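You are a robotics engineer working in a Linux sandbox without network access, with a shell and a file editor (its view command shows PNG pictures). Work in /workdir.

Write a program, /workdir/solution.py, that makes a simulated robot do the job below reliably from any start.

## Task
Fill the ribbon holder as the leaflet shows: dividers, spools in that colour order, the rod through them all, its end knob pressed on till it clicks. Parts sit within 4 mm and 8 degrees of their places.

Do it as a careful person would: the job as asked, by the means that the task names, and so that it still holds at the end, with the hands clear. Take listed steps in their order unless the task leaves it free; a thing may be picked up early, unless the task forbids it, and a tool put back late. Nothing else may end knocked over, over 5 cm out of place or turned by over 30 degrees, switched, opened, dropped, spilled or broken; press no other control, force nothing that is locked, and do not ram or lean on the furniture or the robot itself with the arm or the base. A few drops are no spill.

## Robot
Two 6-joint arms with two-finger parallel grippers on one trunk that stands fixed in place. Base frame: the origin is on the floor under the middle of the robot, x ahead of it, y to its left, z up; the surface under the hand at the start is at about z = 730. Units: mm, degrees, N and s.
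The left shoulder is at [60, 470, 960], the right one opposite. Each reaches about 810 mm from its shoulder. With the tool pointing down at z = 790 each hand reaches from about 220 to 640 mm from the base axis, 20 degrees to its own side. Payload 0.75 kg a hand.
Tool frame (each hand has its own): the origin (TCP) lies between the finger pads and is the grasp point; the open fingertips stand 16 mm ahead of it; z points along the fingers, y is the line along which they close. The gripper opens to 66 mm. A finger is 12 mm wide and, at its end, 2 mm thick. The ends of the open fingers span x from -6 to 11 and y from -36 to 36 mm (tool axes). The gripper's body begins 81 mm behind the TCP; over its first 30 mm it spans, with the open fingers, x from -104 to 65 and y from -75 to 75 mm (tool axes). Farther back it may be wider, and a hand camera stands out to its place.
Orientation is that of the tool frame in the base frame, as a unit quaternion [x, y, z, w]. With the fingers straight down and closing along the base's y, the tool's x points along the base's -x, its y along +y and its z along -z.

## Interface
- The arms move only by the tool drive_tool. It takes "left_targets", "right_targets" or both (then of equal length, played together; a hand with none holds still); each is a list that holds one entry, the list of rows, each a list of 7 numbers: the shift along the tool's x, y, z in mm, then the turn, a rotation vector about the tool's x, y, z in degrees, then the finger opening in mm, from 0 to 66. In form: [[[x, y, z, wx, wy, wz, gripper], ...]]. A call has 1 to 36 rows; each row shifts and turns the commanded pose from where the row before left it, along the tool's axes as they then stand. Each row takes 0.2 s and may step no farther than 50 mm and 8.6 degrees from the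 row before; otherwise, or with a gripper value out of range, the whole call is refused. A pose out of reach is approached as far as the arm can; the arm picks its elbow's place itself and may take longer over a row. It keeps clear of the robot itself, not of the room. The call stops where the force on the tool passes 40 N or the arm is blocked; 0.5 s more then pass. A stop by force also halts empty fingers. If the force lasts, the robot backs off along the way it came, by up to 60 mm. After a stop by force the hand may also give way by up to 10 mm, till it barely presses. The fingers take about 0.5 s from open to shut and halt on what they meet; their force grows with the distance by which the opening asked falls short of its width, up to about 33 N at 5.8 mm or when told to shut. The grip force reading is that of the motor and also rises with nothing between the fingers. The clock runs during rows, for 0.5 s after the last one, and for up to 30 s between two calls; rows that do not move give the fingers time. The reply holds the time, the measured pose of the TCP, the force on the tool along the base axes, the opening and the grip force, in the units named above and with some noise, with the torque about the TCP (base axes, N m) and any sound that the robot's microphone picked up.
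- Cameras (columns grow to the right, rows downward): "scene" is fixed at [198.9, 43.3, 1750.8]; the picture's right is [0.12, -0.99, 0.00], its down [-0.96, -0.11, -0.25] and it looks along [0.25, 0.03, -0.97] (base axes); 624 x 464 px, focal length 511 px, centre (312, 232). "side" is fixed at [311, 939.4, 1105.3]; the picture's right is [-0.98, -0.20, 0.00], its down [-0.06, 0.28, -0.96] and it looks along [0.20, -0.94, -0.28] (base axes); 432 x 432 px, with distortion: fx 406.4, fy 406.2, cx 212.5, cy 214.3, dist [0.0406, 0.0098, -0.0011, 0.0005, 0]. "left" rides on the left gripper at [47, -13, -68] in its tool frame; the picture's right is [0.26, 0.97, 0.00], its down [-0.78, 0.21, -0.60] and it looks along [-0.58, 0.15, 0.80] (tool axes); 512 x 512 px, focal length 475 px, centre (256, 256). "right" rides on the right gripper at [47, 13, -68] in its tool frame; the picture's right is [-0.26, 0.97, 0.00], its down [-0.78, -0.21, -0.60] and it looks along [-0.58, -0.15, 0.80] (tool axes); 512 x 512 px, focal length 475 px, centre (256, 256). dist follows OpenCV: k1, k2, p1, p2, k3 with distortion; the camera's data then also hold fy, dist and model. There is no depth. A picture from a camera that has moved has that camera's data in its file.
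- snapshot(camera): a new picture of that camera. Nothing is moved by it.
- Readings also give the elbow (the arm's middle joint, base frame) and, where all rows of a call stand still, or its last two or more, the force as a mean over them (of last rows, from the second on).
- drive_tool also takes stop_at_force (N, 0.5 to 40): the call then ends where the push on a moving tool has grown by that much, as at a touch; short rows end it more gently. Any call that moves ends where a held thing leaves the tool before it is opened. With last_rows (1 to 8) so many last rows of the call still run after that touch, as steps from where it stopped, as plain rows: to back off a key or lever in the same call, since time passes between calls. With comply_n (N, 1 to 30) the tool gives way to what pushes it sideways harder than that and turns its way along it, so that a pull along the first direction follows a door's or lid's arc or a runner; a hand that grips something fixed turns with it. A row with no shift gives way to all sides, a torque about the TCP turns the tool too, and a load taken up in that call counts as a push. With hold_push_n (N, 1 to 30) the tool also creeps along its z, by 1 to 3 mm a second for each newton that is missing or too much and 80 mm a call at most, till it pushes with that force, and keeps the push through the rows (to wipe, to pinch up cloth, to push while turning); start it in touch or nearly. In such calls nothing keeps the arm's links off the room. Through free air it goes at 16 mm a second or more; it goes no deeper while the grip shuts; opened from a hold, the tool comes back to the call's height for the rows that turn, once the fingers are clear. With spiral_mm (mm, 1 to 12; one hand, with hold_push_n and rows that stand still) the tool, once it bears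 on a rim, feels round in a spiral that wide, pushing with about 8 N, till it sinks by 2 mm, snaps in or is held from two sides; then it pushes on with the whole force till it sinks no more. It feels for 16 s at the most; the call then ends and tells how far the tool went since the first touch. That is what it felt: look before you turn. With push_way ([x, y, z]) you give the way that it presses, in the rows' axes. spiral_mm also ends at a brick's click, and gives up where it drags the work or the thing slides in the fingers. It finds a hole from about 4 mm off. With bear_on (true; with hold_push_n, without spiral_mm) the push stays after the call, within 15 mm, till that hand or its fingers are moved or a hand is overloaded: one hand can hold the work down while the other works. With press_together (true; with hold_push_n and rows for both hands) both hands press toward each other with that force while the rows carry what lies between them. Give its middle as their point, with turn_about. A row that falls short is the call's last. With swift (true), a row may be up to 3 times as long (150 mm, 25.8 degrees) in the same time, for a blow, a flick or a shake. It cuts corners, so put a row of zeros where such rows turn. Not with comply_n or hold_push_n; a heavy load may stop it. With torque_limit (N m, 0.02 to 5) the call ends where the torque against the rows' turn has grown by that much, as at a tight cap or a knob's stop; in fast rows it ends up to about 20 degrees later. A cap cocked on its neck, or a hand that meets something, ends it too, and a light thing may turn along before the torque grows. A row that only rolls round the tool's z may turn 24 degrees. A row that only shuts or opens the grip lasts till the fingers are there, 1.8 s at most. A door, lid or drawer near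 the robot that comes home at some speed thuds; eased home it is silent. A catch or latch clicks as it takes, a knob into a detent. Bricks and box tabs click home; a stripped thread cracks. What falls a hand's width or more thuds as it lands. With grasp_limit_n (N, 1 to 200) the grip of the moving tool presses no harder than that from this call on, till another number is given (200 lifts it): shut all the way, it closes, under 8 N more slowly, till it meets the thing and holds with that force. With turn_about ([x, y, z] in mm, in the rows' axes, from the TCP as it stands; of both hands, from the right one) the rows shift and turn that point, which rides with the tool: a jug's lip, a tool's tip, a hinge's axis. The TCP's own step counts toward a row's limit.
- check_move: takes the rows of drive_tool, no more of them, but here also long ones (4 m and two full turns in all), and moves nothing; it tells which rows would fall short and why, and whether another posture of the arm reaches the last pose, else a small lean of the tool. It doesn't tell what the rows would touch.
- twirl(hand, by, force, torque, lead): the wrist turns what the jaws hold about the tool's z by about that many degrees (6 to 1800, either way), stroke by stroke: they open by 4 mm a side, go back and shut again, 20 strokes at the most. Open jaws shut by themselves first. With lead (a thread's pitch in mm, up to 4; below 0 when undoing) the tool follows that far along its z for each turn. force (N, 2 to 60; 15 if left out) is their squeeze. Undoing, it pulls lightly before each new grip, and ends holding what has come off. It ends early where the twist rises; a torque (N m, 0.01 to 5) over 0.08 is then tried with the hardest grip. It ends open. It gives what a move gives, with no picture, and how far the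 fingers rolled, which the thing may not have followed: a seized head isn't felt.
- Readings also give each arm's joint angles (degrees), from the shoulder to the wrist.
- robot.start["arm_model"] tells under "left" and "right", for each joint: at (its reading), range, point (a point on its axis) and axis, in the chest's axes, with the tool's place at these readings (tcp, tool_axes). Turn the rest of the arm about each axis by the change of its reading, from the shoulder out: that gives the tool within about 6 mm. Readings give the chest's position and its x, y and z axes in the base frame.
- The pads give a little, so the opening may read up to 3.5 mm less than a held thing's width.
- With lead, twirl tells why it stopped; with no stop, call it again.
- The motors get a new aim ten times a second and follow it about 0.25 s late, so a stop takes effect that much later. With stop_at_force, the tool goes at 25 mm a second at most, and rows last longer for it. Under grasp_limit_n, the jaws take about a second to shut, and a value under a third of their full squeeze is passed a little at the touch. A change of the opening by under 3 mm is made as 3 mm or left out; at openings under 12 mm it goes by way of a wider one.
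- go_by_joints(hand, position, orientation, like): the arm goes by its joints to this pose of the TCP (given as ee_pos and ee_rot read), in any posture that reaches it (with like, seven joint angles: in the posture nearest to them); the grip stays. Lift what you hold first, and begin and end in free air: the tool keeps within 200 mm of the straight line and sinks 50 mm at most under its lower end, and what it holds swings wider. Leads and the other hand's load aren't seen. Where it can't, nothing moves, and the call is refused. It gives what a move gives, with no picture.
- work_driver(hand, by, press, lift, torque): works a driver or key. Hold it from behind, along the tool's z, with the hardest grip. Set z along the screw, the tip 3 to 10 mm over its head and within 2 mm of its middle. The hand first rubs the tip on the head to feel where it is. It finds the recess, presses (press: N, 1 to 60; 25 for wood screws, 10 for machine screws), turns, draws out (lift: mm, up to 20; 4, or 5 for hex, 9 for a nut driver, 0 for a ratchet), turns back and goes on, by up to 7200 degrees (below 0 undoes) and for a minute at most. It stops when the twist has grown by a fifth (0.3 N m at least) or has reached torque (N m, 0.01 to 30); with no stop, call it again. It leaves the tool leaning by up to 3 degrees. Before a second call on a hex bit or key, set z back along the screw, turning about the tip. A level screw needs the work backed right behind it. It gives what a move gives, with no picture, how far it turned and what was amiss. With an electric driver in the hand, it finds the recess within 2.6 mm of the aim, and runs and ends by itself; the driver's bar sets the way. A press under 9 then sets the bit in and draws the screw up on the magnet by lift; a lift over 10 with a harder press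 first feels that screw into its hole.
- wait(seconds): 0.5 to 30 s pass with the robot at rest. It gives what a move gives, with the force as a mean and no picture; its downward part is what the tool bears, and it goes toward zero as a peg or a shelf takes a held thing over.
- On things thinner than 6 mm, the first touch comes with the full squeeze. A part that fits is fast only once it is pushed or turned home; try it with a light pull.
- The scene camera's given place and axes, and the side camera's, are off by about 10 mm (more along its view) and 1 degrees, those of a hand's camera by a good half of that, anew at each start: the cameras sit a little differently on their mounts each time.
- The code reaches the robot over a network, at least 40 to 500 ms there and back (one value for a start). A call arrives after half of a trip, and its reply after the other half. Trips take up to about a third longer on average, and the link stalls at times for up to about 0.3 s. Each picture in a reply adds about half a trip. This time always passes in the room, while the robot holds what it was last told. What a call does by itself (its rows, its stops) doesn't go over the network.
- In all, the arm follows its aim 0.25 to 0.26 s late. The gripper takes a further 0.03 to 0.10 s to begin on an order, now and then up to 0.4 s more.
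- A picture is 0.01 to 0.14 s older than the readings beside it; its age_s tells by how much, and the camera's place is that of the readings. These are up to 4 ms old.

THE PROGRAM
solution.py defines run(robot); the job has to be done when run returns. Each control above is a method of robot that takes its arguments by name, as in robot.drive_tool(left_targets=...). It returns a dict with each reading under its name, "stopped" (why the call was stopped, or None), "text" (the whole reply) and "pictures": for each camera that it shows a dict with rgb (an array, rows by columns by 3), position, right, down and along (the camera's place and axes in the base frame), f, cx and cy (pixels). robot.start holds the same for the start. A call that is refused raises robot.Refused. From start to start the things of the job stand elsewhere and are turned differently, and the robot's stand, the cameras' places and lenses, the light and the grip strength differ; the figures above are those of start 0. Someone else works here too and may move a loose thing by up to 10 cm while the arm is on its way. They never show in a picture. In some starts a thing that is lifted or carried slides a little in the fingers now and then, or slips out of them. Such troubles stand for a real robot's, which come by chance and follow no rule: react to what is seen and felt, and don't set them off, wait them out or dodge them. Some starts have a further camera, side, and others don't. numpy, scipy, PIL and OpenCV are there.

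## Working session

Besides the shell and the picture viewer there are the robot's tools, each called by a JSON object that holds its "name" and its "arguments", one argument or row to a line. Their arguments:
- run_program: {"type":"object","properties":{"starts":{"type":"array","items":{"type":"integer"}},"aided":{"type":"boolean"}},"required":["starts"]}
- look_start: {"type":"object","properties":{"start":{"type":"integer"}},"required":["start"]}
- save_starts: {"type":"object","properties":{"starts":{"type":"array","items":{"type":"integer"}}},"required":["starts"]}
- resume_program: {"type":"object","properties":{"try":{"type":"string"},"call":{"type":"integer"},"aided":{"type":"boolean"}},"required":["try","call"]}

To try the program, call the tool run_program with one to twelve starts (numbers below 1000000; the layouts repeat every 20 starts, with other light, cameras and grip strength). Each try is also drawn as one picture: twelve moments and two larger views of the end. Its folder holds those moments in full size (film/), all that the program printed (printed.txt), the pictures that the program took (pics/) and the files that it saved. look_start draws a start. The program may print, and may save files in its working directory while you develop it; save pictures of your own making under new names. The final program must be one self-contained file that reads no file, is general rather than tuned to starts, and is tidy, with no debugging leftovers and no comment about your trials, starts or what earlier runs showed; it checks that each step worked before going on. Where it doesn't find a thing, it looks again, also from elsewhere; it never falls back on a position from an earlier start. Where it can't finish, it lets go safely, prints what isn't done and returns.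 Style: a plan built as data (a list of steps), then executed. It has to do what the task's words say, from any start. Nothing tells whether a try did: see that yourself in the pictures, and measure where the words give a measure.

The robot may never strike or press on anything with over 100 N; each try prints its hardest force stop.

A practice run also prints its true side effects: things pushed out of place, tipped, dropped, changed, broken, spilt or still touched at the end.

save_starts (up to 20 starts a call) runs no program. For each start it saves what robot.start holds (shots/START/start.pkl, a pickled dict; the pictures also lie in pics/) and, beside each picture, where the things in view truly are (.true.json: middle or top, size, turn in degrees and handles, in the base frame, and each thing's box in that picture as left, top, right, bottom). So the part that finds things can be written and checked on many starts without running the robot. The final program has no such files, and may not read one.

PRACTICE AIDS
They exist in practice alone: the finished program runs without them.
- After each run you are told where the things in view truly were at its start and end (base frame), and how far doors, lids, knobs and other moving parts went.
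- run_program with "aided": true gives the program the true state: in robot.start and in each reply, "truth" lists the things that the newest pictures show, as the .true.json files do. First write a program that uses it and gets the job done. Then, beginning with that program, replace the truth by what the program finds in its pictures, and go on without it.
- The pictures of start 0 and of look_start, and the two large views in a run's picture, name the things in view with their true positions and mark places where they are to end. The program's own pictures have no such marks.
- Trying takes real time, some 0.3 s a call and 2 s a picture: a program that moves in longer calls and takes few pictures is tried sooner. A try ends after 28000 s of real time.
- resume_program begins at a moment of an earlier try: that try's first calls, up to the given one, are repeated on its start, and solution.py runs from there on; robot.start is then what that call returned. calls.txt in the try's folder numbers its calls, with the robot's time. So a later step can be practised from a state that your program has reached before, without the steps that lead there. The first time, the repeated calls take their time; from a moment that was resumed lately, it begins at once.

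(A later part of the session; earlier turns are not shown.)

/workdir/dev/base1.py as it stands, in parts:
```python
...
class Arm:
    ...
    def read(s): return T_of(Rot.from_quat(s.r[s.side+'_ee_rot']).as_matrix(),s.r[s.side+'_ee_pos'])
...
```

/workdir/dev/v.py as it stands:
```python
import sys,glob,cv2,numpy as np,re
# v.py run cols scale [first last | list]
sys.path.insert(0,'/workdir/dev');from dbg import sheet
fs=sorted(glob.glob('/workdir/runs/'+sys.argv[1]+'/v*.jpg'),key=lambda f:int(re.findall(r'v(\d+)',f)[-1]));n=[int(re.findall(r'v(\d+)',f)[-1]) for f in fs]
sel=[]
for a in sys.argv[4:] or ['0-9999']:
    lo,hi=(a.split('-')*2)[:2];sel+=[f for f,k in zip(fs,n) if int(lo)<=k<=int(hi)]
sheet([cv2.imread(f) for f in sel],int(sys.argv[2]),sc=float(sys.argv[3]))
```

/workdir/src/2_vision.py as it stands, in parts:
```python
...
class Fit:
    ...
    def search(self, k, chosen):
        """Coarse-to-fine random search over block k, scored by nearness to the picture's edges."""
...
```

```bash
cd /workdir && grep CYCLE runs/035_start55/dev.txt | cut -d' ' -f4- | tr -s ' ' | awk 'NR>12 && NR<=24'; grep -B42 -m1 TROUBLE runs/035_start55/dev.txt | cut -c1-175 | grep -v "look" ; python3 dev/v.py 035_start55 4 0.75 1125-1154
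```

```text
0 soft 0 deep 0 held [-0.9 0.8 0.6 0.1] hand 1.0 open [-1.2 -1.1 0.5] hand -0.6 away [-1.2 -1.6]
0 soft 1 deep 0 held [0.2 0.4 0.7 0.1] hand 1.0 open [ 0.3 -0.1 1.2] hand 0.8 away [ 0.8 -0.2]
0 soft 0 deep 1 held [ 0.2 0.4 4.8 -0.2] hand -0.1 open [ 2. 0.4 -0. ] hand 0.1 away [ 1.7 -0.4]
0 soft 1 deep 1 held [ 0.2 0.1 4.6 -0.1] hand 1.4 open [-1.1 -1.1 0.3] hand 0.8 away [-1.2 -1.5]
0 soft 0 deep 0 held [0.1 1.3 1.8 0.2] hand 1.3 open [-1.1 1.6 1.4] hand 0.9 away [-1.1 1.4]
0 soft 1 deep 0 held [ 0.7 0.2 2. -0.1] hand 1.3 open [ 0.7 -0.9 0.4] hand 0.1 away [ 1. -2.5]
0 soft 0 deep 1 held [ 0.3 -0.1 4.1 -0.1] hand 0.6 open [ 0. 0.6 -0. ] hand 0.1 away [0.4 1.3]
0 soft 1 deep 1 held [ 1.3 -0.3 4.9 -0.3] hand 1.1 open [ 1.8 -1.7 0.1] hand 0.6 away [ 2. -2.1]
0 soft 0 deep 0 held [-0.9 2.8 0.9 0.1] hand 1.1 open [-2.4 2. 1.1] hand 0.5 away [-2.3 1.9]
0 soft 1 deep 0 held [-0.4 1.9 2.2 0.3] hand 1.6 open [-2.1 1.8 0.3] hand -0.5 away [-0.7 2.4]
0 soft 0 deep 1 held [-1.6 1.3 4.1 -0.1] hand 1.7 open [-2.9 1.6 1.2] hand -0.4 away [-2.7 1.5]
0 soft 1 deep 1 held [0.3 0.7 5. 0.1] hand 1.1 open [0.7 2. 1.5] hand 0.0 away [0.6 1.9]
[c1109 t1466]   miss [-0.5  2.8 -4.7  0.1 -0.1  0.5]
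[c1111 t1468]   miss [-0.4  2.4 -3.8  0.2 -0.2 -0.1]
[c1113 t1470]   miss [-0.1  2.1 -4.   0.3  0.  -0.1]
[c1115 t1472]   miss [-0.5  1.9 -4.2  0.4 -0.  -0.2]
[c1117 t1474]   miss [-2.6  1.7 -4.7  0.3 -0.4  0. ]
[c1119 t1476]   miss [-2.   1.6 -4.6  0.3 -0.3 -0.1]
[c1121 t1478]   miss [-1.4  1.7 -3.9  0.2 -0.1 -0. ]
[c1123 t1480]   miss [-1.6  1.5 -3.9  0.2 -0.2 -0. ]
[c1125 t1483]   gap 17.2 28.4 [ 1.3  0.9 -0.5 -0.   0.4  0.1]
[c1128 t1487]   lower 2.0 [-1.1  2.7  6.3 -0.2  0.3  0.1] [-4.4  4.1  1.8]
[c1129 t1488]   lower 1.8 [-0.2  1.9  5.4 -0.2  0.3 -0. ] [-3.9  4.8  2. ]
[c1135 t1494] CYCLE 1 soft 1 deep 0 held [-0.2  1.9  5.4 -0.2] hand 1.4 open [-3.3  0.9  0.1] hand 0.9 away [-3.2  1.4]
[c1139 t1500]   miss [ 0.   2.6 -4.2  0.3  0.1  0.1]
[c1141 t1502]   miss [-0.5  2.3 -4.3  0.4 -0.1  0. ]
[c1143 t1504]   miss [-0.7  2.2 -4.3  0.4 -0.1 -0.1]
[c1145 t1506]   miss [-1.1  2.  -4.7  0.1  0.  -0. ]
[c1147 t1508]   miss [-1.   1.8 -5.4 -0.1  0.2  0.2]
[c1149 t1510]   miss [-1.9  0.4 -5.4  0.4 -0.  -0. ]
[c1151 t1513]   miss [-1.8  0.2 -5.3  0.5 -0.  -0.1]
[c1153 t1515]   miss [-1.8  0.1 -5.2  0.5 -0.  -0.1]
[c1153 t1515]   gap 26.1 0.1 [ 0.  0.  0.  0. -0. -0.]
[c1155 t1517] TROUBLE the orange spool was not gripped
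```

View /workdir/tmp/a.png

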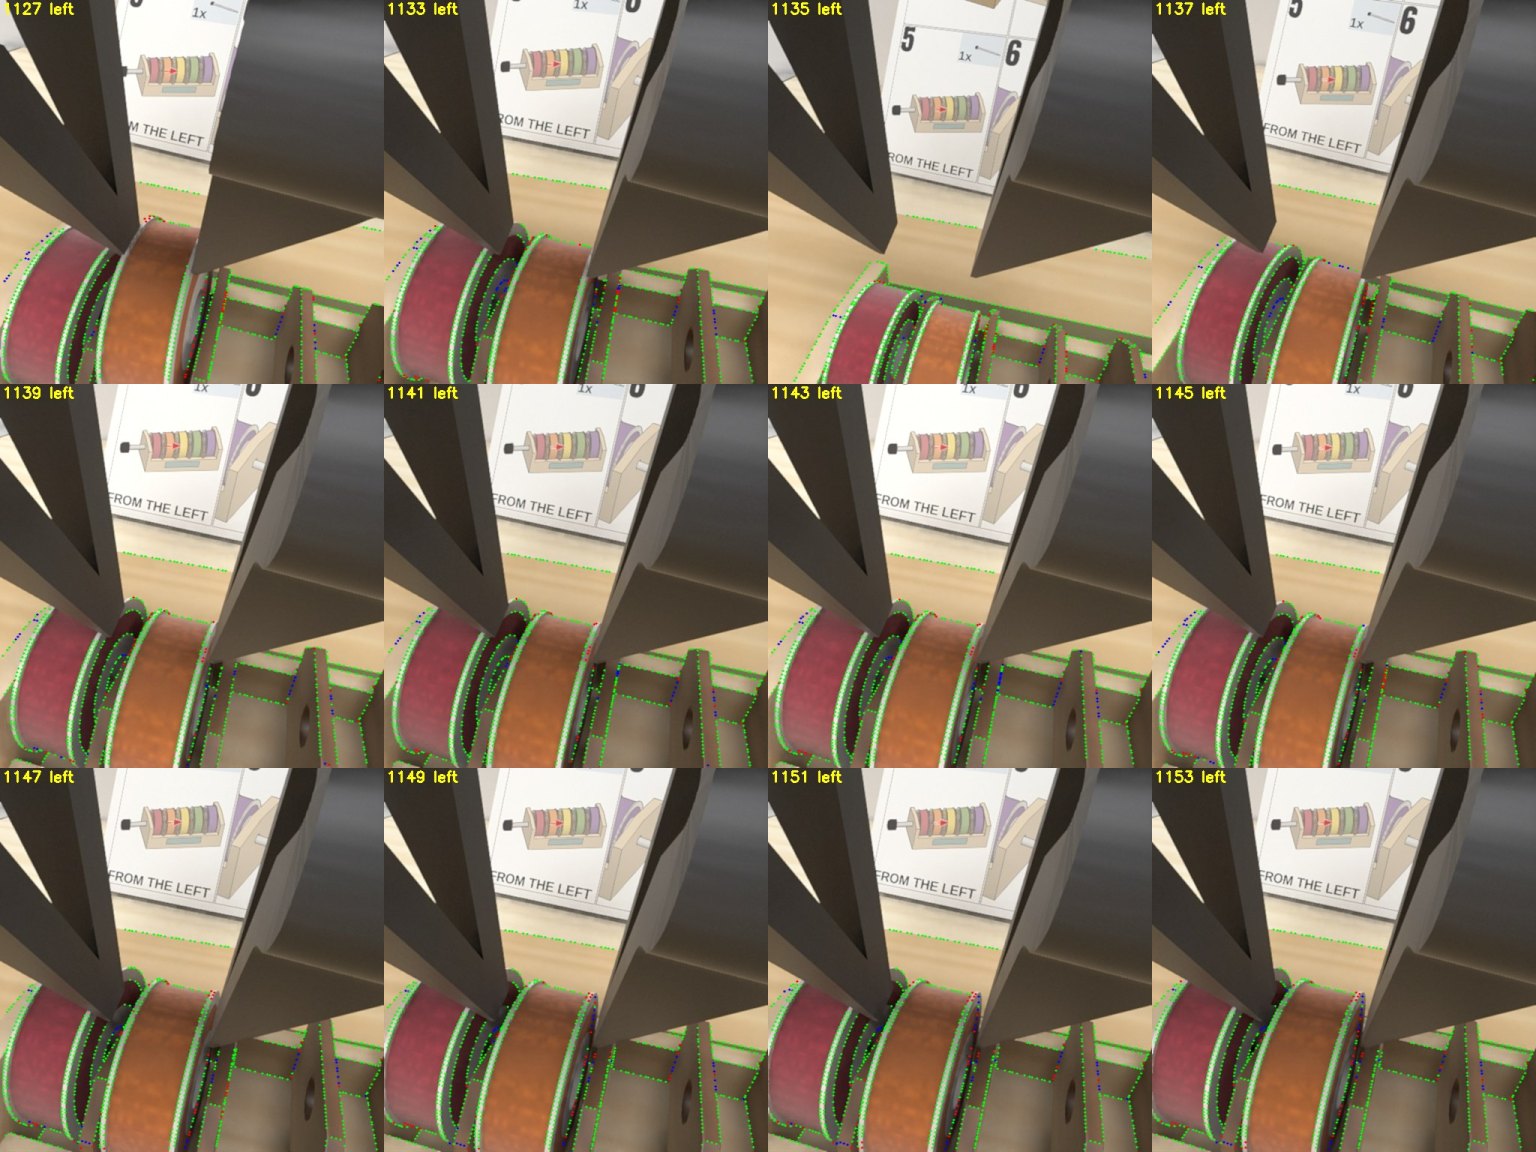

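```bash
cd /workdir && python3 - <<'E'
import numpy as np
np.set_printoptions(suppress=True,linewidth=200,precision=2)
M=np.loadtxt('runs/035_start55/moves.txt')
M=M[(M[:,2]==1)]
for part in np.array_split(M,10):
    tgt=part[:,11:17];q=part[:,29:35];J=part[:,35:].reshape(-1,6,6)
    print(int(part[0,0]),len(part),'dq',np.median(q-tgt,0),'dx',np.median(np.einsum('nij,nj->ni',J,q-tgt),0))
E
sed -n 300,306p runs/035_start55/calls.txt | cut -c1-400
```

```text
241 10 dq [ 0.    0.03 -0.05 -0.28  0.06  0.33] dx [ 0.48  0.19 -0.12 -0.02 -0.12  0.16]
325 10 dq [-0.09 -0.11 -0.02 -0.04  0.07  0.04] dx [ 0.66  0.44  0.79  0.02 -0.07  0.06]
413 10 dq [-0.05 -0.16  0.06 -0.04  0.23  0.04] dx [0.04 0.6  0.76 0.12 0.01 0.08]
516 10 dq [-0.12 -0.19  0.12 -0.1   0.06 -0.2 ] dx [ 0.18  1.26  0.76  0.06 -0.04  0.08]
624 10 dq [-0.07 -0.38  0.29 -0.25 -0.05  0.06] dx [-0.51  1.17  1.51 -0.01 -0.1   0.06]
756 10 dq [ 0.03 -0.49  0.24 -0.03 -0.06  0.17] dx [-1.06  0.52  2.3  -0.08 -0.22  0.07]
900 9 dq [-0.07 -0.68  0.44  0.07  0.14  0.01] dx [-1.32  1.78  2.8  -0.09 -0.07  0.11]
1045 9 dq [-0.22 -0.76  0.34  0.27  0.19 -0.55] dx [-0.75  2.25  3.79 -0.13 -0.06  0.01]
1157 9 dq [-0.15 -0.78  0.35  0.23  0.26 -0.36] dx [-0.55  2.34  4.01 -0.07 -0.04  0.06]
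1287 9 dq [-0.1  -0.91  0.48  0.34  0.31 -0.57] dx [-1.36  2.33  4.5   0.02 -0.07 -0.06]
300 536.1 s snapshot
301 537.8 s drive_tool
302 538.7 s drive_tool
303 540.7 s drive_tool
304 541.8 s drive_tool
305 542.0 s snapshot
306 544.1 s drive_tool
```

```bash
cd /workdir && python3 - <<'E'
import glob,re,numpy as np
for f in sorted(glob.glob('runs/03[04]*/dev.txt')):
    L=open(f).read().split('\n');route=''
    for l in L:
        if ' route ' in l: route=l.split('route')[1][:22]
        m=re.search(r'HELD (\d+)/([\d.]+) \[(.*?)\]',l)
        if m:
            v=np.array(m[3].split(),float)
            if abs(v[:3]).max()>2.2 or abs(v[3:]).max()>3.5 or float(m[2])<.7: print(f[5:16],l[:12],route,m[0])
E
grep -B8 "TROUBLE" runs/034_start50/dev.txt | cut -c1-200 | head -12; grep -B12 "TROUBLE" runs/034_start60/dev.txt | cut -c1-220
```

```text
030_start41 [c68 t144]    divider 2 left width  HELD 69/0.95 [ 5.  -0.1  2.9 -0.9  7.3 -2. ]
030_start41 [c325 t598]   rod left width 22 ope HELD 115/0.68 [-0.  0. -0.  0. -0.  0.]
030_start41 [c327 t601]   rod left width 22 ope HELD 117/0.66 [-0.  -0.   0.  -0.1 -0.1  0. ]
030_start41 [c329 t603]   rod left width 22 ope HELD 115/0.64 [ 0.   0.  -0.   0.1  0.2 -0. ]
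030_start41 [c331 t605]   rod left width 22 ope HELD 115/0.59 [0. 0. 0. 0. 0. 0.]
030_start41 [c333 t607]   rod left width 22 ope HELD 116/0.56 [0. 0. 0. 0. 0. 0.]
030_start41 [c335 t610]   rod left width 22 ope HELD 116/0.52 [0. 0. 0. 0. 0. 0.]
030_start41 [c337 t612]   rod left width 22 ope HELD 118/0.51 [0. 0. 0. 0. 0. 0.]
030_start41 [c339 t614]   rod left width 22 ope HELD 118/0.45 [0. 0. 0. 0. 0. 0.]
030_start41 [c341 t616]   rod left width 22 ope HELD 118/0.49 [0. 0. 0. 0. 0. 0.]
030_start41 [c343 t618]   rod left width 22 ope HELD 116/0.41 [0. 0. 0. 0. 0. 0.]
030_start42 [c332 t581]   rod left width 22 ope HELD 98/0.67 [-0.  -0.  -0.   0.1 -0.2  0. ]
030_start42 [c334 t583]   rod left width 22 ope HELD 98/0.64 [-0.  -0.   0.  -0.1 -0.   0. ]
030_start42 [c336 t585]   rod left width 22 ope HELD 100/0.63 [-0.   0.  -0.   0.1 -0.2  0. ]
030_start42 [c338 t587]   rod left width 22 ope HELD 99/0.62 [ 0.   0.  -0.1  0.3 -0.1  0. ]
030_start42 [c340 t590]   rod left width 22 ope HELD 98/0.60 [0. 0. 0. 0. 0. 0.]
030_start42 [c342 t592]   rod left width 22 ope HELD 99/0.55 [0. 0. 0. 0. 0. 0.]
030_start42 [c344 t594]   rod left width 22 ope HELD 99/0.55 [0. 0. 0. 0. 0. 0.]
030_start42 [c346 t596]   rod left width 22 ope HELD 97/0.45 [0. 0. 0. 0. 0. 0.]
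030_start42 [c348 t598]   rod left width 22 ope HELD 98/0.43 [0. 0. 0. 0. 0. 0.]
030_start42 [c350 t601]   rod left width 22 ope HELD 96/0.42 [0. 0. 0. 0. 0. 0.]
030_start42 [c352 t602]   rod left width 22 ope HELD 97/0.37 [0. 0. 0. 0. 0. 0.]
030_start43 [c124 t249]   red spool right width HELD 156/0.90 [ 0.2 -0.2  3.6  0.8 -0.3  0.4]
030_start43 [c281 t533]   rod left width 22 ope HELD 98/0.65 [-0.  -0.   0.   0.1 -0.2  0. ]
030_start43 [c283 t536]   rod left width 22 ope HELD 98/0.65 [ 0.   0.   0.  -0.   0.1 -0. ]
030_start43 [c285 t538]   rod left width 22 ope HELD 98/0.62 [ 0.   0.  -0.1  0.1  0.1 -0. ]
030_start43 [c287 t540]   rod left width 22 ope HELD 98/0.61 [-0.  -0.   0.   0.  -0.2  0. ]
030_start43 [c289 t543]   rod left width 22 ope HELD 98/0.59 [0. 0. 0. 0. 0. 0.]
030_start43 [c291 t545]   rod left width 22 ope HELD 99/0.54 [0. 0. 0. 0. 0. 0.]
030_start43 [c293 t548]   rod left width 22 ope HELD 98/0.53 [0. 0. 0. 0. 0. 0.]
030_start43 [c295 t550]   rod left width 22 ope HELD 98/0.48 [0. 0. 0. 0. 0. 0.]
030_start43 [c297 t553]   rod left width 22 ope HELD 98/0.42 [0. 0. 0. 0. 0. 0.]
030_start43 [c299 t555]   rod left width 22 ope HELD 98/0.42 [0. 0. 0. 0. 0. 0.]
030_start43 [c301 t557]   rod left width 22 ope HELD 98/0.46 [0. 0. 0. 0. 0. 0.]
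030_start44 [c60 t107]    divider 2 right width HELD 75/0.91 [ 4.9  0.2  1.6 -0.3  2.4  0.1]
030_start44 [c345 t558]   rod left width 22 ope HELD 99/0.66 [-0.  -0.  -0.   0.1 -0.4  0. ]
030_start44 [c347 t560]   rod left width 22 ope HELD 99/0.61 [-0.  -0.   0.1 -0.1 -0.   0. ]
030_start44 [c349 t562]   rod left width 22 ope HELD 99/0.59 [0. 0. 0. 0. 0. 0.]
030_start44 [c351 t564]   rod left width 22 ope HELD 99/0.57 [0. 0. 0. 0. 0. 0.]
030_start44 [c353 t566]   rod left width 22 ope HELD 99/0.53 [0. 0. 0. 0. 0. 0.]
030_start44 [c355 t568]   rod left width 22 ope HELD 99/0.49 [0. 0. 0. 0. 0. 0.]
030_start44 [c357 t570]   rod left width 22 ope HELD 99/0.44 [0. 0. 0. 0. 0. 0.]
030_start44 [c359 t572]   rod left width 22 ope HELD 99/0.43 [0. 0. 0. 0. 0. 0.]
030_start44 [c361 t574]   rod left width 22 ope HELD 96/0.36 [0. 0. 0. 0. 0. 0.]
030_start44 [c363 t576]   rod left width 22 ope HELD 97/0.39 [0. 0. 0. 0. 0. 0.]
030_start46 [c328 t531]   rod left width 22 ope HELD 96/0.66 [-0.   0.  -0.   0.  -0.4 -0. ]
030_start46 [c330 t533]   rod left width 22 ope HELD 97/0.65 [ 0.  -0.  -0.1  0.  -0.   0. ]
030_start46 [c332 t535]   rod left width 22 ope HELD 98/0.62 [-0.   0.  -0.1 -0.2 -0.3 -0. ]
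030_start46 [c334 t537]   rod left width 22 ope HELD 98/0.57 [0. 0. 0. 0. 0. 0.]
030_start46 [c336 t539]   rod left width 22 ope HELD 97/0.57 [0. 0. 0. 0. 0. 0.]
030_start46 [c338 t541]   rod left width 22 ope HELD 96/0.53 [0. 0. 0. 0. 0. 0.]
030_start46 [c340 t543]   rod left width 22 ope HELD 97/0.50 [0. 0. 0. 0. 0. 0.]
030_start46 [c342 t545]   rod left width 22 ope HELD 96/0.42 [0. 0. 0. 0. 0. 0.]
030_start46 [c344 t547]   rod left width 22 ope HELD 96/0.44 [0. 0. 0. 0. 0. 0.]
030_start46 [c346 t548]   rod left width 22 ope HELD 96/0.39 [0. 0. 0. 0. 0. 0.]
030_start47 [c344 t559]   rod left width 22 ope HELD 105/0.66 [-0.   0.  -0.1 -0.1 -0.5 -0. ]
030_start47 [c346 t562]   rod left width 22 ope HELD 106/0.65 [-0.   0.  -0.2 -0.  -0.9 -0. ]
030_start47 [c348 t564]   rod left width 22 ope HELD 108/0.61 [-0.   0.  -0.1  0.1 -0.5  0. ]
030_start47 [c350 t566]   rod left width 22 ope HELD 107/0.61 [-0.  -0.  -0.1 -0.1 -0.1 -0. ]
030_start47 [c353 t569]   rod left width 22 ope HELD 106/0.58 [0. 0. 0. 0. 0. 0.]
030_start47 [c355 t571]   rod left width 22 ope HELD 105/0.56 [0. 0. 0. 0. 0. 0.]
030_start47 [c357 t573]   rod left width 22 ope HELD 101/0.53 [0. 0. 0. 0. 0. 0.]
030_start47 [c359 t575]   rod left width 22 ope HELD 98/0.45 [0. 0. 0. 0. 0. 0.]
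030_start47 [c361 t577]   rod left width 22 ope HELD 98/0.42 [0. 0. 0. 0. 0. 0.]
030_start47 [c363 t580]   rod left width 22 ope HELD 96/0.36 [0. 0. 0. 0. 0. 0.]
030_start49 [c327 t642]   rod left width 22 ope HELD 94/0.68 [-0.   0.   0.   0.  -0.1  0. ]
030_start49 [c329 t645]   rod left width 22 ope HELD 94/0.64 [-0.   0.   0.  -0.   0.1 -0. ]
030_start49 [c331 t648]   rod left width 22 ope HELD 94/0.64 [ 0.  -0.  -0.   0.  -0.1  0. ]
030_start49 [c333 t650]   rod left width 22 ope HELD 94/0.63 [ 0.  0. -0.  0.  0. -0.]
030_start49 [c335 t652]   rod left width 22 ope HELD 94/0.59 [0. 0. 0. 0. 0. 0.]
030_start49 [c337 t655]   rod left width 22 ope HELD 94/0.58 [0. 0. 0. 0. 0. 0.]
030_start49 [c339 t658]   rod left width 22 ope HELD 94/0.52 [0. 0. 0. 0. 0. 0.]
030_start49 [c341 t660]   rod left width 22 ope HELD 94/0.49 [0. 0. 0. 0. 0. 0.]
030_start49 [c343 t663]   rod left width 22 ope HELD 94/0.42 [0. 0. 0. 0. 0. 0.]
030_start49 [c345 t665]   rod left width 22 ope HELD 94/0.43 [0. 0. 0. 0. 0. 0.]
030_start49 [c347 t668]   rod left width 22 ope HELD 94/0.45 [0. 0. 0. 0. 0. 0.]
034_start48 [c204 t390]   red spool left width  HELD 161/0.96 [ 3.3 -0.8  2.9  1.5  1.6  0.9]
034_start48 [c330 t590]   purple spool left wid HELD 133/0.97 [ 2.3 -0.   3.6  0.   1.   0.1]
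034_start48 [c373 t650]   rod left width 22 ope HELD 102/0.66 [-0.  -0.   0.  -0.1  0.  -0. ]
034_start48 [c375 t651]   rod left width 22 ope HELD 100/0.62 [-0.  -0.  -0.  -0.1 -0.2 -0. ]
034_start48 [c377 t653]   rod left width 22 ope HELD 102/0.60 [0. 0. 0. 0. 0. 0.]
034_start48 [c379 t655]   rod left width 22 ope HELD 101/0.57 [0. 0. 0. 0. 0. 0.]
034_start48 [c381 t657]   rod left width 22 ope HELD 103/0.55 [0. 0. 0. 0. 0. 0.]
034_start48 [c383 t659]   rod left width 22 ope HELD 99/0.50 [0. 0. 0. 0. 0. 0.]
034_start48 [c385 t661]   rod left width 22 ope HELD 102/0.49 [0. 0. 0. 0. 0. 0.]
034_start48 [c387 t663]   rod left width 22 ope HELD 102/0.49 [0. 0. 0. 0. 0. 0.]
034_start48 [c389 t665]   rod left width 22 ope HELD 102/0.46 [0. 0. 0. 0. 0. 0.]
034_start50 [c22 t41]     divider 1 right width HELD 73/0.95 [ 3.1  0.3 -0.  -0.1  2.6 -0.4]
034_start50 [c262 t419]   rod left width 22 ope HELD 103/0.69 [-0.   0.   0.   0.  -0.1  0. ]
034_start50 [c264 t422]   rod left width 22 ope HELD 103/0.66 [ 0.   0.  -0.   0.1 -0.1  0. ]
034_start50 [c266 t424]   rod left width 22 ope HELD 105/0.64 [-0.  -0.   0.  -0.  -0.2  0. ]
034_start50 [c268 t426]   rod left width 22 ope HELD 105/0.60 [ 0.  -0.  -0.1 -0.  -0.4 -0. ]
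034_start50 [c270 t428]   rod left width 22 ope HELD 105/0.58 [0. 0. 0. 0. 0. 0.]
034_start50 [c272 t430]   rod left width 22 ope HELD 102/0.53 [0. 0. 0. 0. 0. 0.]
034_start50 [c274 t433]   rod left width 22 ope HELD 102/0.51 [0. 0. 0. 0. 0. 0.]
034_start50 [c276 t435]   rod left width 22 ope HELD 103/0.46 [0. 0. 0. 0. 0. 0.]
034_start50 [c278 t437]   rod left width 22 ope HELD 107/0.41 [0. 0. 0. 0. 0. 0.]
034_start51 [c41 t78]     divider 1 left width  HELD 73/0.64 [-0.6  0.6 -0.4 -0.2  0.2  0.6]
034_start51 [c81 t152]    divider 2 left width  HELD 73/0.66 [-0.2  0.7 -0.4 -0.3  0.1  0.5]
034_start51 [c84 t156]    divider 2 left width  HELD 73/0.65 [ 0.3  0.1 -0.  -0.1  0.5 -0.1]
034_start51 [c125 t229]   divider 3 left width  HELD 70/0.67 [-0.2  0.4 -0.4  0.1 -0.2  0.6]
034_start51 [c380 t678]   rod left width 22 ope HELD 118/0.67 [-0.  -0.  -0.1  0.  -0.5  0. ]
034_start51 [c382 t680]   rod left width 22 ope HELD 119/0.66 [-0.   0.  -0.   0.1 -0.  -0. ]
034_start51 [c384 t682]   rod left width 22 ope HELD 119/0.62 [-0.   0.  -0.1  0.1 -0.4  0. ]
034_start51 [c386 t685]   rod left width 22 ope HELD 117/0.59 [0. 0. 0. 0. 0. 0.]
034_start51 [c388 t687]   rod left width 22 ope HELD 118/0.57 [0. 0. 0. 0. 0. 0.]
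034_start51 [c390 t690]   rod left width 22 ope HELD 114/0.54 [0. 0. 0. 0. 0. 0.]
034_start51 [c392 t692]   rod left width 22 ope HELD 112/0.42 [0. 0. 0. 0. 0. 0.]
034_start51 [c394 t694]   rod left width 22 ope HELD 112/0.45 [0. 0. 0. 0. 0. 0.]
034_start51 [c396 t697]   rod left width 22 ope HELD 113/0.43 [0. 0. 0. 0. 0. 0.]
034_start51 [c398 t699]   rod left width 22 ope HELD 113/0.34 [0. 0. 0. 0. 0. 0.]
034_start51 [c400 t702]   rod left width 22 ope HELD 112/0.29 [0. 0. 0. 0. 0. 0.]
034_start51 [c402 t704]   rod left width 22 ope HELD 112/0.20 [0. 0. 0. 0. 0. 0.]
034_start52 [c353 t593]   rod left width 22 ope HELD 106/0.69 [ 0.  0. -0.  0.  0.  0.]
034_start52 [c355 t594]   rod left width 22 ope HELD 106/0.67 [-0.  -0.   0.   0.  -0.1  0. ]
034_start52 [c357 t596]   rod left width 22 ope HELD 106/0.66 [-0.  -0.  -0.   0.1 -0.1  0. ]
034_start52 [c359 t598]   rod left width 22 ope HELD 106/0.63 [ 0.  0. -0.  0.  0.  0.]
034_start52 [c361 t600]   rod left width 22 ope HELD 106/0.61 [-0. -0.  0. -0.  0.  0.]
034_start52 [c363 t602]   rod left width 22 ope HELD 109/0.57 [0. 0. 0. 0. 0. 0.]
034_start52 [c365 t604]   rod left width 22 ope HELD 109/0.55 [0. 0. 0. 0. 0. 0.]
034_start52 [c367 t606]   rod left width 22 ope HELD 108/0.51 [0. 0. 0. 0. 0. 0.]
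034_start52 [c369 t609]   rod left width 22 ope HELD 108/0.49 [0. 0. 0. 0. 0. 0.]
034_start52 [c371 t611]   rod left width 22 ope HELD 108/0.50 [0. 0. 0. 0. 0. 0.]
034_start52 [c373 t612]   rod left width 22 ope HELD 110/0.47 [0. 0. 0. 0. 0. 0.]
034_start53 [c99 t205]    divider 1 left width  HELD 69/0.70 [-3.2  1.9  0.7 -4.6 -7.9 -2. ]
034_start53 [c111 t222]   divider 1 left width  HELD 62/0.83 [-3.2  0.4 -4.7 -0.9 -6.9 -0.3]
034_start54 [c24 t52]     divider 1 right width HELD 60/0.98 [ 3.7  0.5  1.6  0.4  5.4 -0.5]
034_start54 [c306 t532]   rod left width 22 ope HELD 99/0.66 [-0.  -0.   0.  -0.1  0.1 -0. ]
034_start54 [c308 t535]   rod left width 22 ope HELD 100/0.64 [-0.  -0.  -0.   0.1 -0.2  0. ]
034_start54 [c310 t537]   rod left width 22 ope HELD 100/0.62 [-0.   0.   0.   0.1 -0.1  0. ]
034_start54 [c312 t539]   rod left width 22 ope HELD 99/0.61 [ 0.  -0.  -0.1 -0.1  0.1 -0. ]
034_start54 [c314 t541]   rod left width 22 ope HELD 99/0.58 [0. 0. 0. 0. 0. 0.]
034_start54 [c316 t544]   rod left width 22 ope HELD 99/0.55 [0. 0. 0. 0. 0. 0.]
034_start54 [c318 t546]   rod left width 22 ope HELD 97/0.50 [0. 0. 0. 0. 0. 0.]
034_start54 [c320 t548]   rod left width 22 ope HELD 99/0.49 [0. 0. 0. 0. 0. 0.]
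034_start54 [c322 t550]   rod left width 22 ope HELD 98/0.46 [0. 0. 0. 0. 0. 0.]
034_start54 [c324 t552]   rod left width 22 ope HELD 96/0.39 [0. 0. 0. 0. 0. 0.]
034_start54 [c326 t555]   rod left width 22 ope HELD 98/0.40 [0. 0. 0. 0. 0. 0.]
034_start55 [c340 t618]   rod left width 22 ope HELD 95/0.69 [-0.  -0.   0.1 -0.  -0.   0. ]
034_start55 [c344 t623]   rod left width 22 ope HELD 94/0.69 [ 0.   0.   0.  -0.   0.2 -0. ]
034_start55 [c346 t625]   rod left width 22 ope HELD 94/0.69 [-0.  -0.  -0.   0.  -0.3  0. ]
034_start55 [c348 t627]   rod left width 22 ope HELD 94/0.65 [ 0.   0.  -0.   0.1  0.2  0. ]
034_start55 [c350 t629]   rod left width 22 ope HELD 93/0.59 [0. 0. 0. 0. 0. 0.]
034_start55 [c352 t632]   rod left width 22 ope HELD 89/0.58 [0. 0. 0. 0. 0. 0.]
034_start55 [c354 t634]   rod left width 22 ope HELD 90/0.48 [0. 0. 0. 0. 0. 0.]
034_start55 [c356 t636]   rod left width 22 ope HELD 92/0.42 [0. 0. 0. 0. 0. 0.]
034_start55 [c358 t638]   rod left width 22 ope HELD 91/0.44 [0. 0. 0. 0. 0. 0.]
034_start55 [c360 t640]   rod left width 22 ope HELD 89/0.45 [0. 0. 0. 0. 0. 0.]
034_start56 [c68 t116]    divider 2 right width HELD 85/0.95 [ 2.6  0.1  0.4  0.   2.2 -0.3]
034_start56 [c395 t642]   rod left width 22 ope HELD 94/0.67 [ 0.  -0.  -0.   0.   0.1  0. ]
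034_start56 [c397 t644]   rod left width 22 ope HELD 95/0.65 [-0.  -0.   0.  -0.   0.1  0. ]
034_start56 [c399 t646]   rod left width 22 ope HELD 93/0.61 [-0.   0.   0.   0.2 -0.1  0. ]
034_start56 [c401 t648]   rod left width 22 ope HELD 93/0.58 [0. 0. 0. 0. 0. 0.]
034_start56 [c403 t650]   rod left width 22 ope HELD 94/0.60 [0. 0. 0. 0. 0. 0.]
034_start56 [c405 t653]   rod left width 22 ope HELD 93/0.55 [0. 0. 0. 0. 0. 0.]
034_start56 [c407 t655]   rod left width 22 ope HELD 94/0.51 [0. 0. 0. 0. 0. 0.]
034_start56 [c409 t657]   rod left width 22 ope HELD 93/0.49 [0. 0. 0. 0. 0. 0.]
034_start56 [c411 t659]   rod left width 22 ope HELD 92/0.43 [0. 0. 0. 0. 0. 0.]
034_start56 [c413 t661]   rod left width 22 ope HELD 93/0.41 [0. 0. 0. 0. 0. 0.]
034_start56 [c415 t663]   rod left width 22 ope HELD 92/0.38 [0. 0. 0. 0. 0. 0.]
034_start56 [c417 t665]   rod left width 22 ope HELD 93/0.36 [0. 0. 0. 0. 0. 0.]
034_start57 [c371 t615]   rod left width 22 ope HELD 103/0.66 [-0.   0.   0.  -0.  -0.1 -0. ]
034_start57 [c373 t617]   rod left width 22 ope HELD 105/0.66 [ 0.  -0.  -0.   0.1 -0.2  0. ]
034_start57 [c375 t620]   rod left width 22 ope HELD 105/0.62 [-0.   0.   0.   0.1 -0.1  0. ]
034_start57 [c377 t622]   rod left width 22 ope HELD 103/0.63 [ 0.   0.  -0.  -0.   0.2 -0. ]
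034_start57 [c379 t624]   rod left width 22 ope HELD 103/0.61 [ 0.  -0.   0.  -0.   0.1 -0. ]
034_start57 [c381 t626]   rod left width 22 ope HELD 105/0.54 [0. 0. 0. 0. 0. 0.]
034_start57 [c383 t628]   rod left width 22 ope HELD 102/0.52 [0. 0. 0. 0. 0. 0.]
034_start57 [c385 t630]   rod left width 22 ope HELD 101/0.49 [0. 0. 0. 0. 0. 0.]
034_start57 [c387 t633]   rod left width 22 ope HELD 99/0.43 [0. 0. 0. 0. 0. 0.]
034_start57 [c389 t635]   rod left width 22 ope HELD 96/0.45 [0. 0. 0. 0. 0. 0.]
034_start57 [c391 t637]   rod left width 22 ope HELD 95/0.41 [0. 0. 0. 0. 0. 0.]
034_start58 [c368 t608]   rod left width 22 ope HELD 110/0.64 [ 0.  -0.  -0.2 -0.1 -0.8 -0. ]
034_start58 [c370 t610]   rod left width 22 ope HELD 111/0.61 [-0.   0.  -0.  -0.1 -0.5 -0. ]
034_start58 [c372 t613]   rod left width 22 ope HELD 109/0.61 [ 0.   0.1 -0.1  0.3  0.2 -0. ]
034_start58 [c374 t615]   rod left width 22 ope HELD 109/0.58 [0. 0. 0. 0. 0. 0.]
034_start58 [c376 t617]   rod left width 22 ope HELD 108/0.51 [0. 0. 0. 0. 0. 0.]
034_start58 [c378 t619]   rod left width 22 ope HELD 106/0.49 [0. 0. 0. 0. 0. 0.]
034_start58 [c380 t621]   rod left width 22 ope HELD 102/0.46 [0. 0. 0. 0. 0. 0.]
034_start58 [c382 t623]   rod left width 22 ope HELD 102/0.38 [0. 0. 0. 0. 0. 0.]
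034_start58 [c384 t626]   rod left width 22 ope HELD 101/0.37 [0. 0. 0. 0. 0. 0.]
034_start58 [c386 t627]   rod left width 22 ope HELD 101/0.41 [0. 0. 0. 0. 0. 0.]
034_start58 [c388 t629]   rod left width 22 ope HELD 104/0.34 [0. 0. 0. 0. 0. 0.]
034_start58 [c404 t661]   knob left width 22 op HELD 56/0.82 [ 1.1  0.1  0.4  0.4  4.2 -0. ]
034_start59 [c339 t562]   rod left width 22 ope HELD 87/0.66 [-0.   0.   0.   0.1  0.   0. ]
034_start59 [c341 t564]   rod left width 22 ope HELD 85/0.65 [-0.  -0.   0.  -0.1 -0.2  0. ]
034_start59 [c343 t566]   rod left width 22 ope HELD 87/0.64 [-0.   0.  -0.   0.1 -0.1 -0. ]
034_start59 [c345 t568]   rod left width 22 ope HELD 87/0.62 [ 0.  -0.  -0.   0.1 -0.1  0. ]
034_start59 [c347 t570]   rod left width 22 ope HELD 87/0.61 [ 0. -0. -0.  0. -0.  0.]
034_start59 [c349 t572]   rod left width 22 ope HELD 88/0.56 [0. 0. 0. 0. 0. 0.]
034_start59 [c351 t573]   rod left width 22 ope HELD 86/0.53 [0. 0. 0. 0. 0. 0.]
034_start59 [c353 t575]   rod left width 22 ope HELD 87/0.50 [0. 0. 0. 0. 0. 0.]
034_start59 [c355 t577]   rod left width 22 ope HELD 86/0.46 [0. 0. 0. 0. 0. 0.]
034_start59 [c357 t579]   rod left width 22 ope HELD 85/0.42 [0. 0. 0. 0. 0. 0.]
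034_start59 [c359 t581]   rod left width 22 ope HELD 87/0.38 [0. 0. 0. 0. 0. 0.]
034_start59 [c361 t583]   rod left width 22 ope HELD 88/0.42 [0. 0. 0. 0. 0. 0.]
034_start59 [c363 t584]   rod left width 22 ope HELD 87/0.43 [0. 0. 0. 0. 0. 0.]
034_start60 [c365 t566]   rod left width 22 ope HELD 89/0.66 [ 0.  -0.  -0.  -0.1  0.  -0. ]
034_start60 [c367 t568]   rod left width 22 ope HELD 91/0.64 [-0.  -0.  -0.   0.1 -0.2  0. ]
034_start60 [c369 t570]   rod left width 22 ope HELD 90/0.63 [0.  0.  0.  0.1 0.1 0. ]
034_start60 [c371 t572]   rod left width 22 ope HELD 90/0.62 [ 0.  -0.   0.  -0.1  0.1 -0. ]
034_start60 [c373 t574]   rod left width 22 ope HELD 89/0.57 [0. 0. 0. 0. 0. 0.]
034_start60 [c375 t576]   rod left width 22 ope HELD 89/0.55 [0. 0. 0. 0. 0. 0.]
034_start60 [c421 t651]   rod left width 22 ope HELD 89/0.68 [-0.   0.   0.   0.1 -0.2  0. ]
034_start60 [c423 t653]   rod left width 22 ope HELD 89/0.68 [-0. -0.  0.  0. -0.  0.]
034_start60 [c425 t654]   rod left width 22 ope HELD 89/0.66 [-0.  -0.  -0.   0.2 -0.3  0. ]
034_start60 [c427 t656]   rod left width 22 ope HELD 90/0.64 [-0.  -0.  -0.   0.  -0.2  0. ]
034_start60 [c429 t658]   rod left width 22 ope HELD 90/0.61 [ 0.  -0.  -0.  -0.1  0.  -0. ]
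034_start60 [c431 t660]   rod left width 22 ope HELD 92/0.59 [0. 0. 0. 0. 0. 0.]
034_start60 [c433 t662]   rod left width 22 ope HELD 89/0.55 [0. 0. 0. 0. 0. 0.]
034_start60 [c435 t664]   rod left width 22 ope HELD 90/0.50 [0. 0. 0. 0. 0. 0.]
034_start60 [c437 t666]   rod left width 22 ope HELD 88/0.46 [0. 0. 0. 0. 0. 0.]
034_start60 [c439 t668]   rod left width 22 ope HELD 89/0.44 [0. 0. 0. 0. 0. 0.]
034_start60 [c441 t670]   rod left width 22 ope HELD 92/0.44 [0. 0. 0. 0. 0. 0.]
034_start60 [c443 t672]   rod left width 22 ope HELD 90/0.44 [0. 0. 0. 0. 0. 0.]
034_start60 [c445 t673]   rod left width 22 ope HELD 92/0.44 [0. 0. 0. 0. 0. 0.]
[c194 t308] SEATED green spool [-3.  -0.5  0.8 -0.1 -0.   0.2] holder [-1.8  1.4  0.8  0.   0.  -1.5]
[c194 t308] CHECKPOINT lay_spoolgreen
[c194 t308] route purple spool right width 18 open 46 ease 70 tool [-103.7 -199.1   59.9   -0.     5.     0.4] grip [ -2.8   0.   33.6   0.  -10.    0. ] spot None
[c196 t312]   look r n836 sup0.95 dtool [ 0.3  1.8 -0.1 -0.  -0.1  0. ] board:680/0.97 purple:156/0.90 
[c198 t315]   look r n716 sup0.96 dtool [ 0.1  0.  -0.6 -0.  -0.2 -0. ] board:498/0.95 purple:218/0.96 
[c198 t315]   miss [-0.  -0.9  1.1  0.3 -0.2 -0.3]
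[c200 t318]   gap 17.4 31.8 [ 0.3  0.1  0.3 -0.1  0.1 -0. ]
[c201 t320]   TEXT stopped in row 6 (right hand): the held thing left the tool; the commanded pose is now the measured one ['stopped in row 6 (right hand): the held thing left the tool; the commanded 
[c202 t321] TROUBLE lay the purple spool in its bay the purple spool slipped out of the fingers
[c363 t564]   FEED 88.7 [0. 0.] [ 0.3 89.5  0.  -0.3 -0.3  0.1] tip [  0.6 -74.5   0.7] [-5.6  0.7  1.8] holder [-2.7 -1.3 -0.8] hold [-0.6  0.  -0.1  0.8 -0.6  0.1]
[c365 t566]   look l n364 sup0.78 dtool [ 0.4 -0.4 -0.4  0.  -0.1 -0. ] board:44/0.91 holder:48/0.57 red:93/0.91 orange:27/0.67 yellow:80/0.80 green:34/0.56 purple:38/0.81 HELD 89/0.66 [ 0.  -0.  -0.  -0.1  0.  -0. ]
[c365 t566]   FEED 80.5 [0. 0.] [ 0.2 78.2  0.2 -0.3 -0.2 -0.1] tip [ -0.1 -85.8   1.1] [-4.9  1.4  2.5] holder [-2.1  0.3 -0.7] hold [-0.6  0.  -0.1  0.7 -0.6  0.1]
[c367 t568]   look l n389 sup0.76 dtool [-0.7 -0.1  0.  -0.  -0.2 -0.1] board:58/0.90 holder:48/0.54 red:94/0.87 orange:30/0.77 yellow:82/0.80 green:34/0.47 purple:43/0.69 HELD 91/0.64 [-0.  -0.  -0.   0.1 -0.2  0. ]
[c367 t568]   FEED 69.2 [0. 0.] [ 0.2 68.9 -0.2 -0.5 -0.2 -0. ] tip [  0.1 -95.1   1.2] [-5.   0.9  2.5] holder [-2.4  0.9 -1. ] hold [-0.6  0.  -0.1  0.7 -0.8  0.1]
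[c369 t570]   look l n419 sup0.78 dtool [-1.  -0.2  0.1 -0.1 -0.1 -0. ] board:82/0.91 holder:42/0.55 red:98/0.87 orange:32/0.84 yellow:84/0.76 green:41/0.61 purple:40/0.71 HELD 90/0.63 [0.  0.  0.  0.1 0.1 0. ]
[c369 t570]   FEED 59.9 [0. 0.] [ 0.6 58.6  0.2  0.1 -0.2  0.2] tip [   1.1 -105.4   -0.2] [-5.9  1.7  1.5] holder [-2.8  2.  -1.1] hold [-0.6  0.  -0.1  0.8 -0.6  0.1]
[c371 t572]   look l n449 sup0.81 dtool [-0.7  0.1  0.2  0.  -0.1  0.1] board:98/0.95 holder:42/0.52 red:103/0.91 orange:35/0.86 yellow:88/0.79 green:38/0.61 purple:45/0.71 HELD 90/0.62 [ 0.  -0.   0.  -0.1  0.1 -0. ]
[c371 t572]   FEED 49.6 [0. 0.] [ 0.2 49.  -0.4  0.  -0.3 -0. ] tip [   0.1 -115.    -0.4] [-6.1  1.6  1.8] holder [-2.9  2.4 -1.1] hold [-0.6  0.  -0.1  0.7 -0.6  0.1]
[c373 t574]   look l n471 sup0.82 dtool [-0.6  0.4  0.  -0.  -0.2  0.2] board:119/0.98 holder:41/0.51 red:101/0.88 orange:35/0.71 yellow:91/0.74 green:37/0.68 purple:47/0.87 HELD 89/0.57 [0. 0. 0. 0. 0. 0.]
[c373 t574]   FEED 40.0 [0. 0.] [ 1.  40.6 -0.2 -0.  -0.1  0.1] tip [   1.3 -123.4   -0.1] [-6.   2.4  1.9] holder [-2.9  2.7 -1.2] hold [-0.6  0.  -0.1  0.7 -0.6  0.1]
[c375 t576]   look l n507 sup0.82 dtool [-0.6  0.4  0.4 -0.1  0.  -0.1] board:137/0.99 holder:49/0.46 red:105/0.86 orange:37/0.76 yellow:94/0.81 green:39/0.60 purple:46/0.86 HELD 89/0.55 [0. 0. 0. 0. 0. 0.]
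[c376 t582] TROUBLE push the rod through from the left the holder is not where it was expected
```

```bash
cd /workdir && python3 - <<'E'
import glob,re,numpy as np
np.set_printoptions(suppress=True,linewidth=200,precision=1)
for run in('030','034'):
    Y={}
    for f in sorted(glob.glob('runs/%s*/dev.txt'%run)):
        for m in re.finditer(r'SEATED (\w+) spool \[(.*?)\]',open(f).read()): Y.setdefault(m[1],[]).append(float(m[2].split()[1]))
    for k,v in Y.items(): print(run,k,np.array(v),'rms %.2f'%np.sqrt(np.mean(np.square(v))))
E
```

```text
030 red [-0.6  0.9 -1.1  0.3 -1.6  0.9  1.3] rms 1.04
030 orange [-0.3  0.2  1.3 -0.2 -0.7  0.1 -1.4] rms 0.79
030 yellow [-1.1 -1.3  0.6 -1.1  0.3 -0.9 -1.1] rms 0.97
030 green [-0.3 -0.1  1.4 -0.1 -0.7 -0.4 -0.1] rms 0.62
030 purple [-1.1 -0.3 -2.2 -1.6 -0.3  0.6  0.2] rms 1.15
034 red [ 0.8  0.5 -1.5  2.9 -0.9  2.2  0.3 -1.3 -0.9 -0.4 -1. ] rms 1.38
034 orange [-0.4 -1.3 -1.2 -0.4  0.3  2.2 -0.9 -0.6  0.1 -0.2 -0.6] rms 0.95
034 yellow [ 1.6 -1.  -0.3  0.   0.7 -0.  -1.1  0.3  0.1 -0.3 -0.6] rms 0.73
034 green [-0.3 -0.5 -0.8 -0.1 -0.2 -1.   0.  -1.6 -2.8  0.3 -0.3] rms 1.07
034 purple [ 0.6 -0.9 -0.4 -1.9 -0.7  2.6  0.  -0.2  1.5  0.6  0.1] rms 1.16
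```

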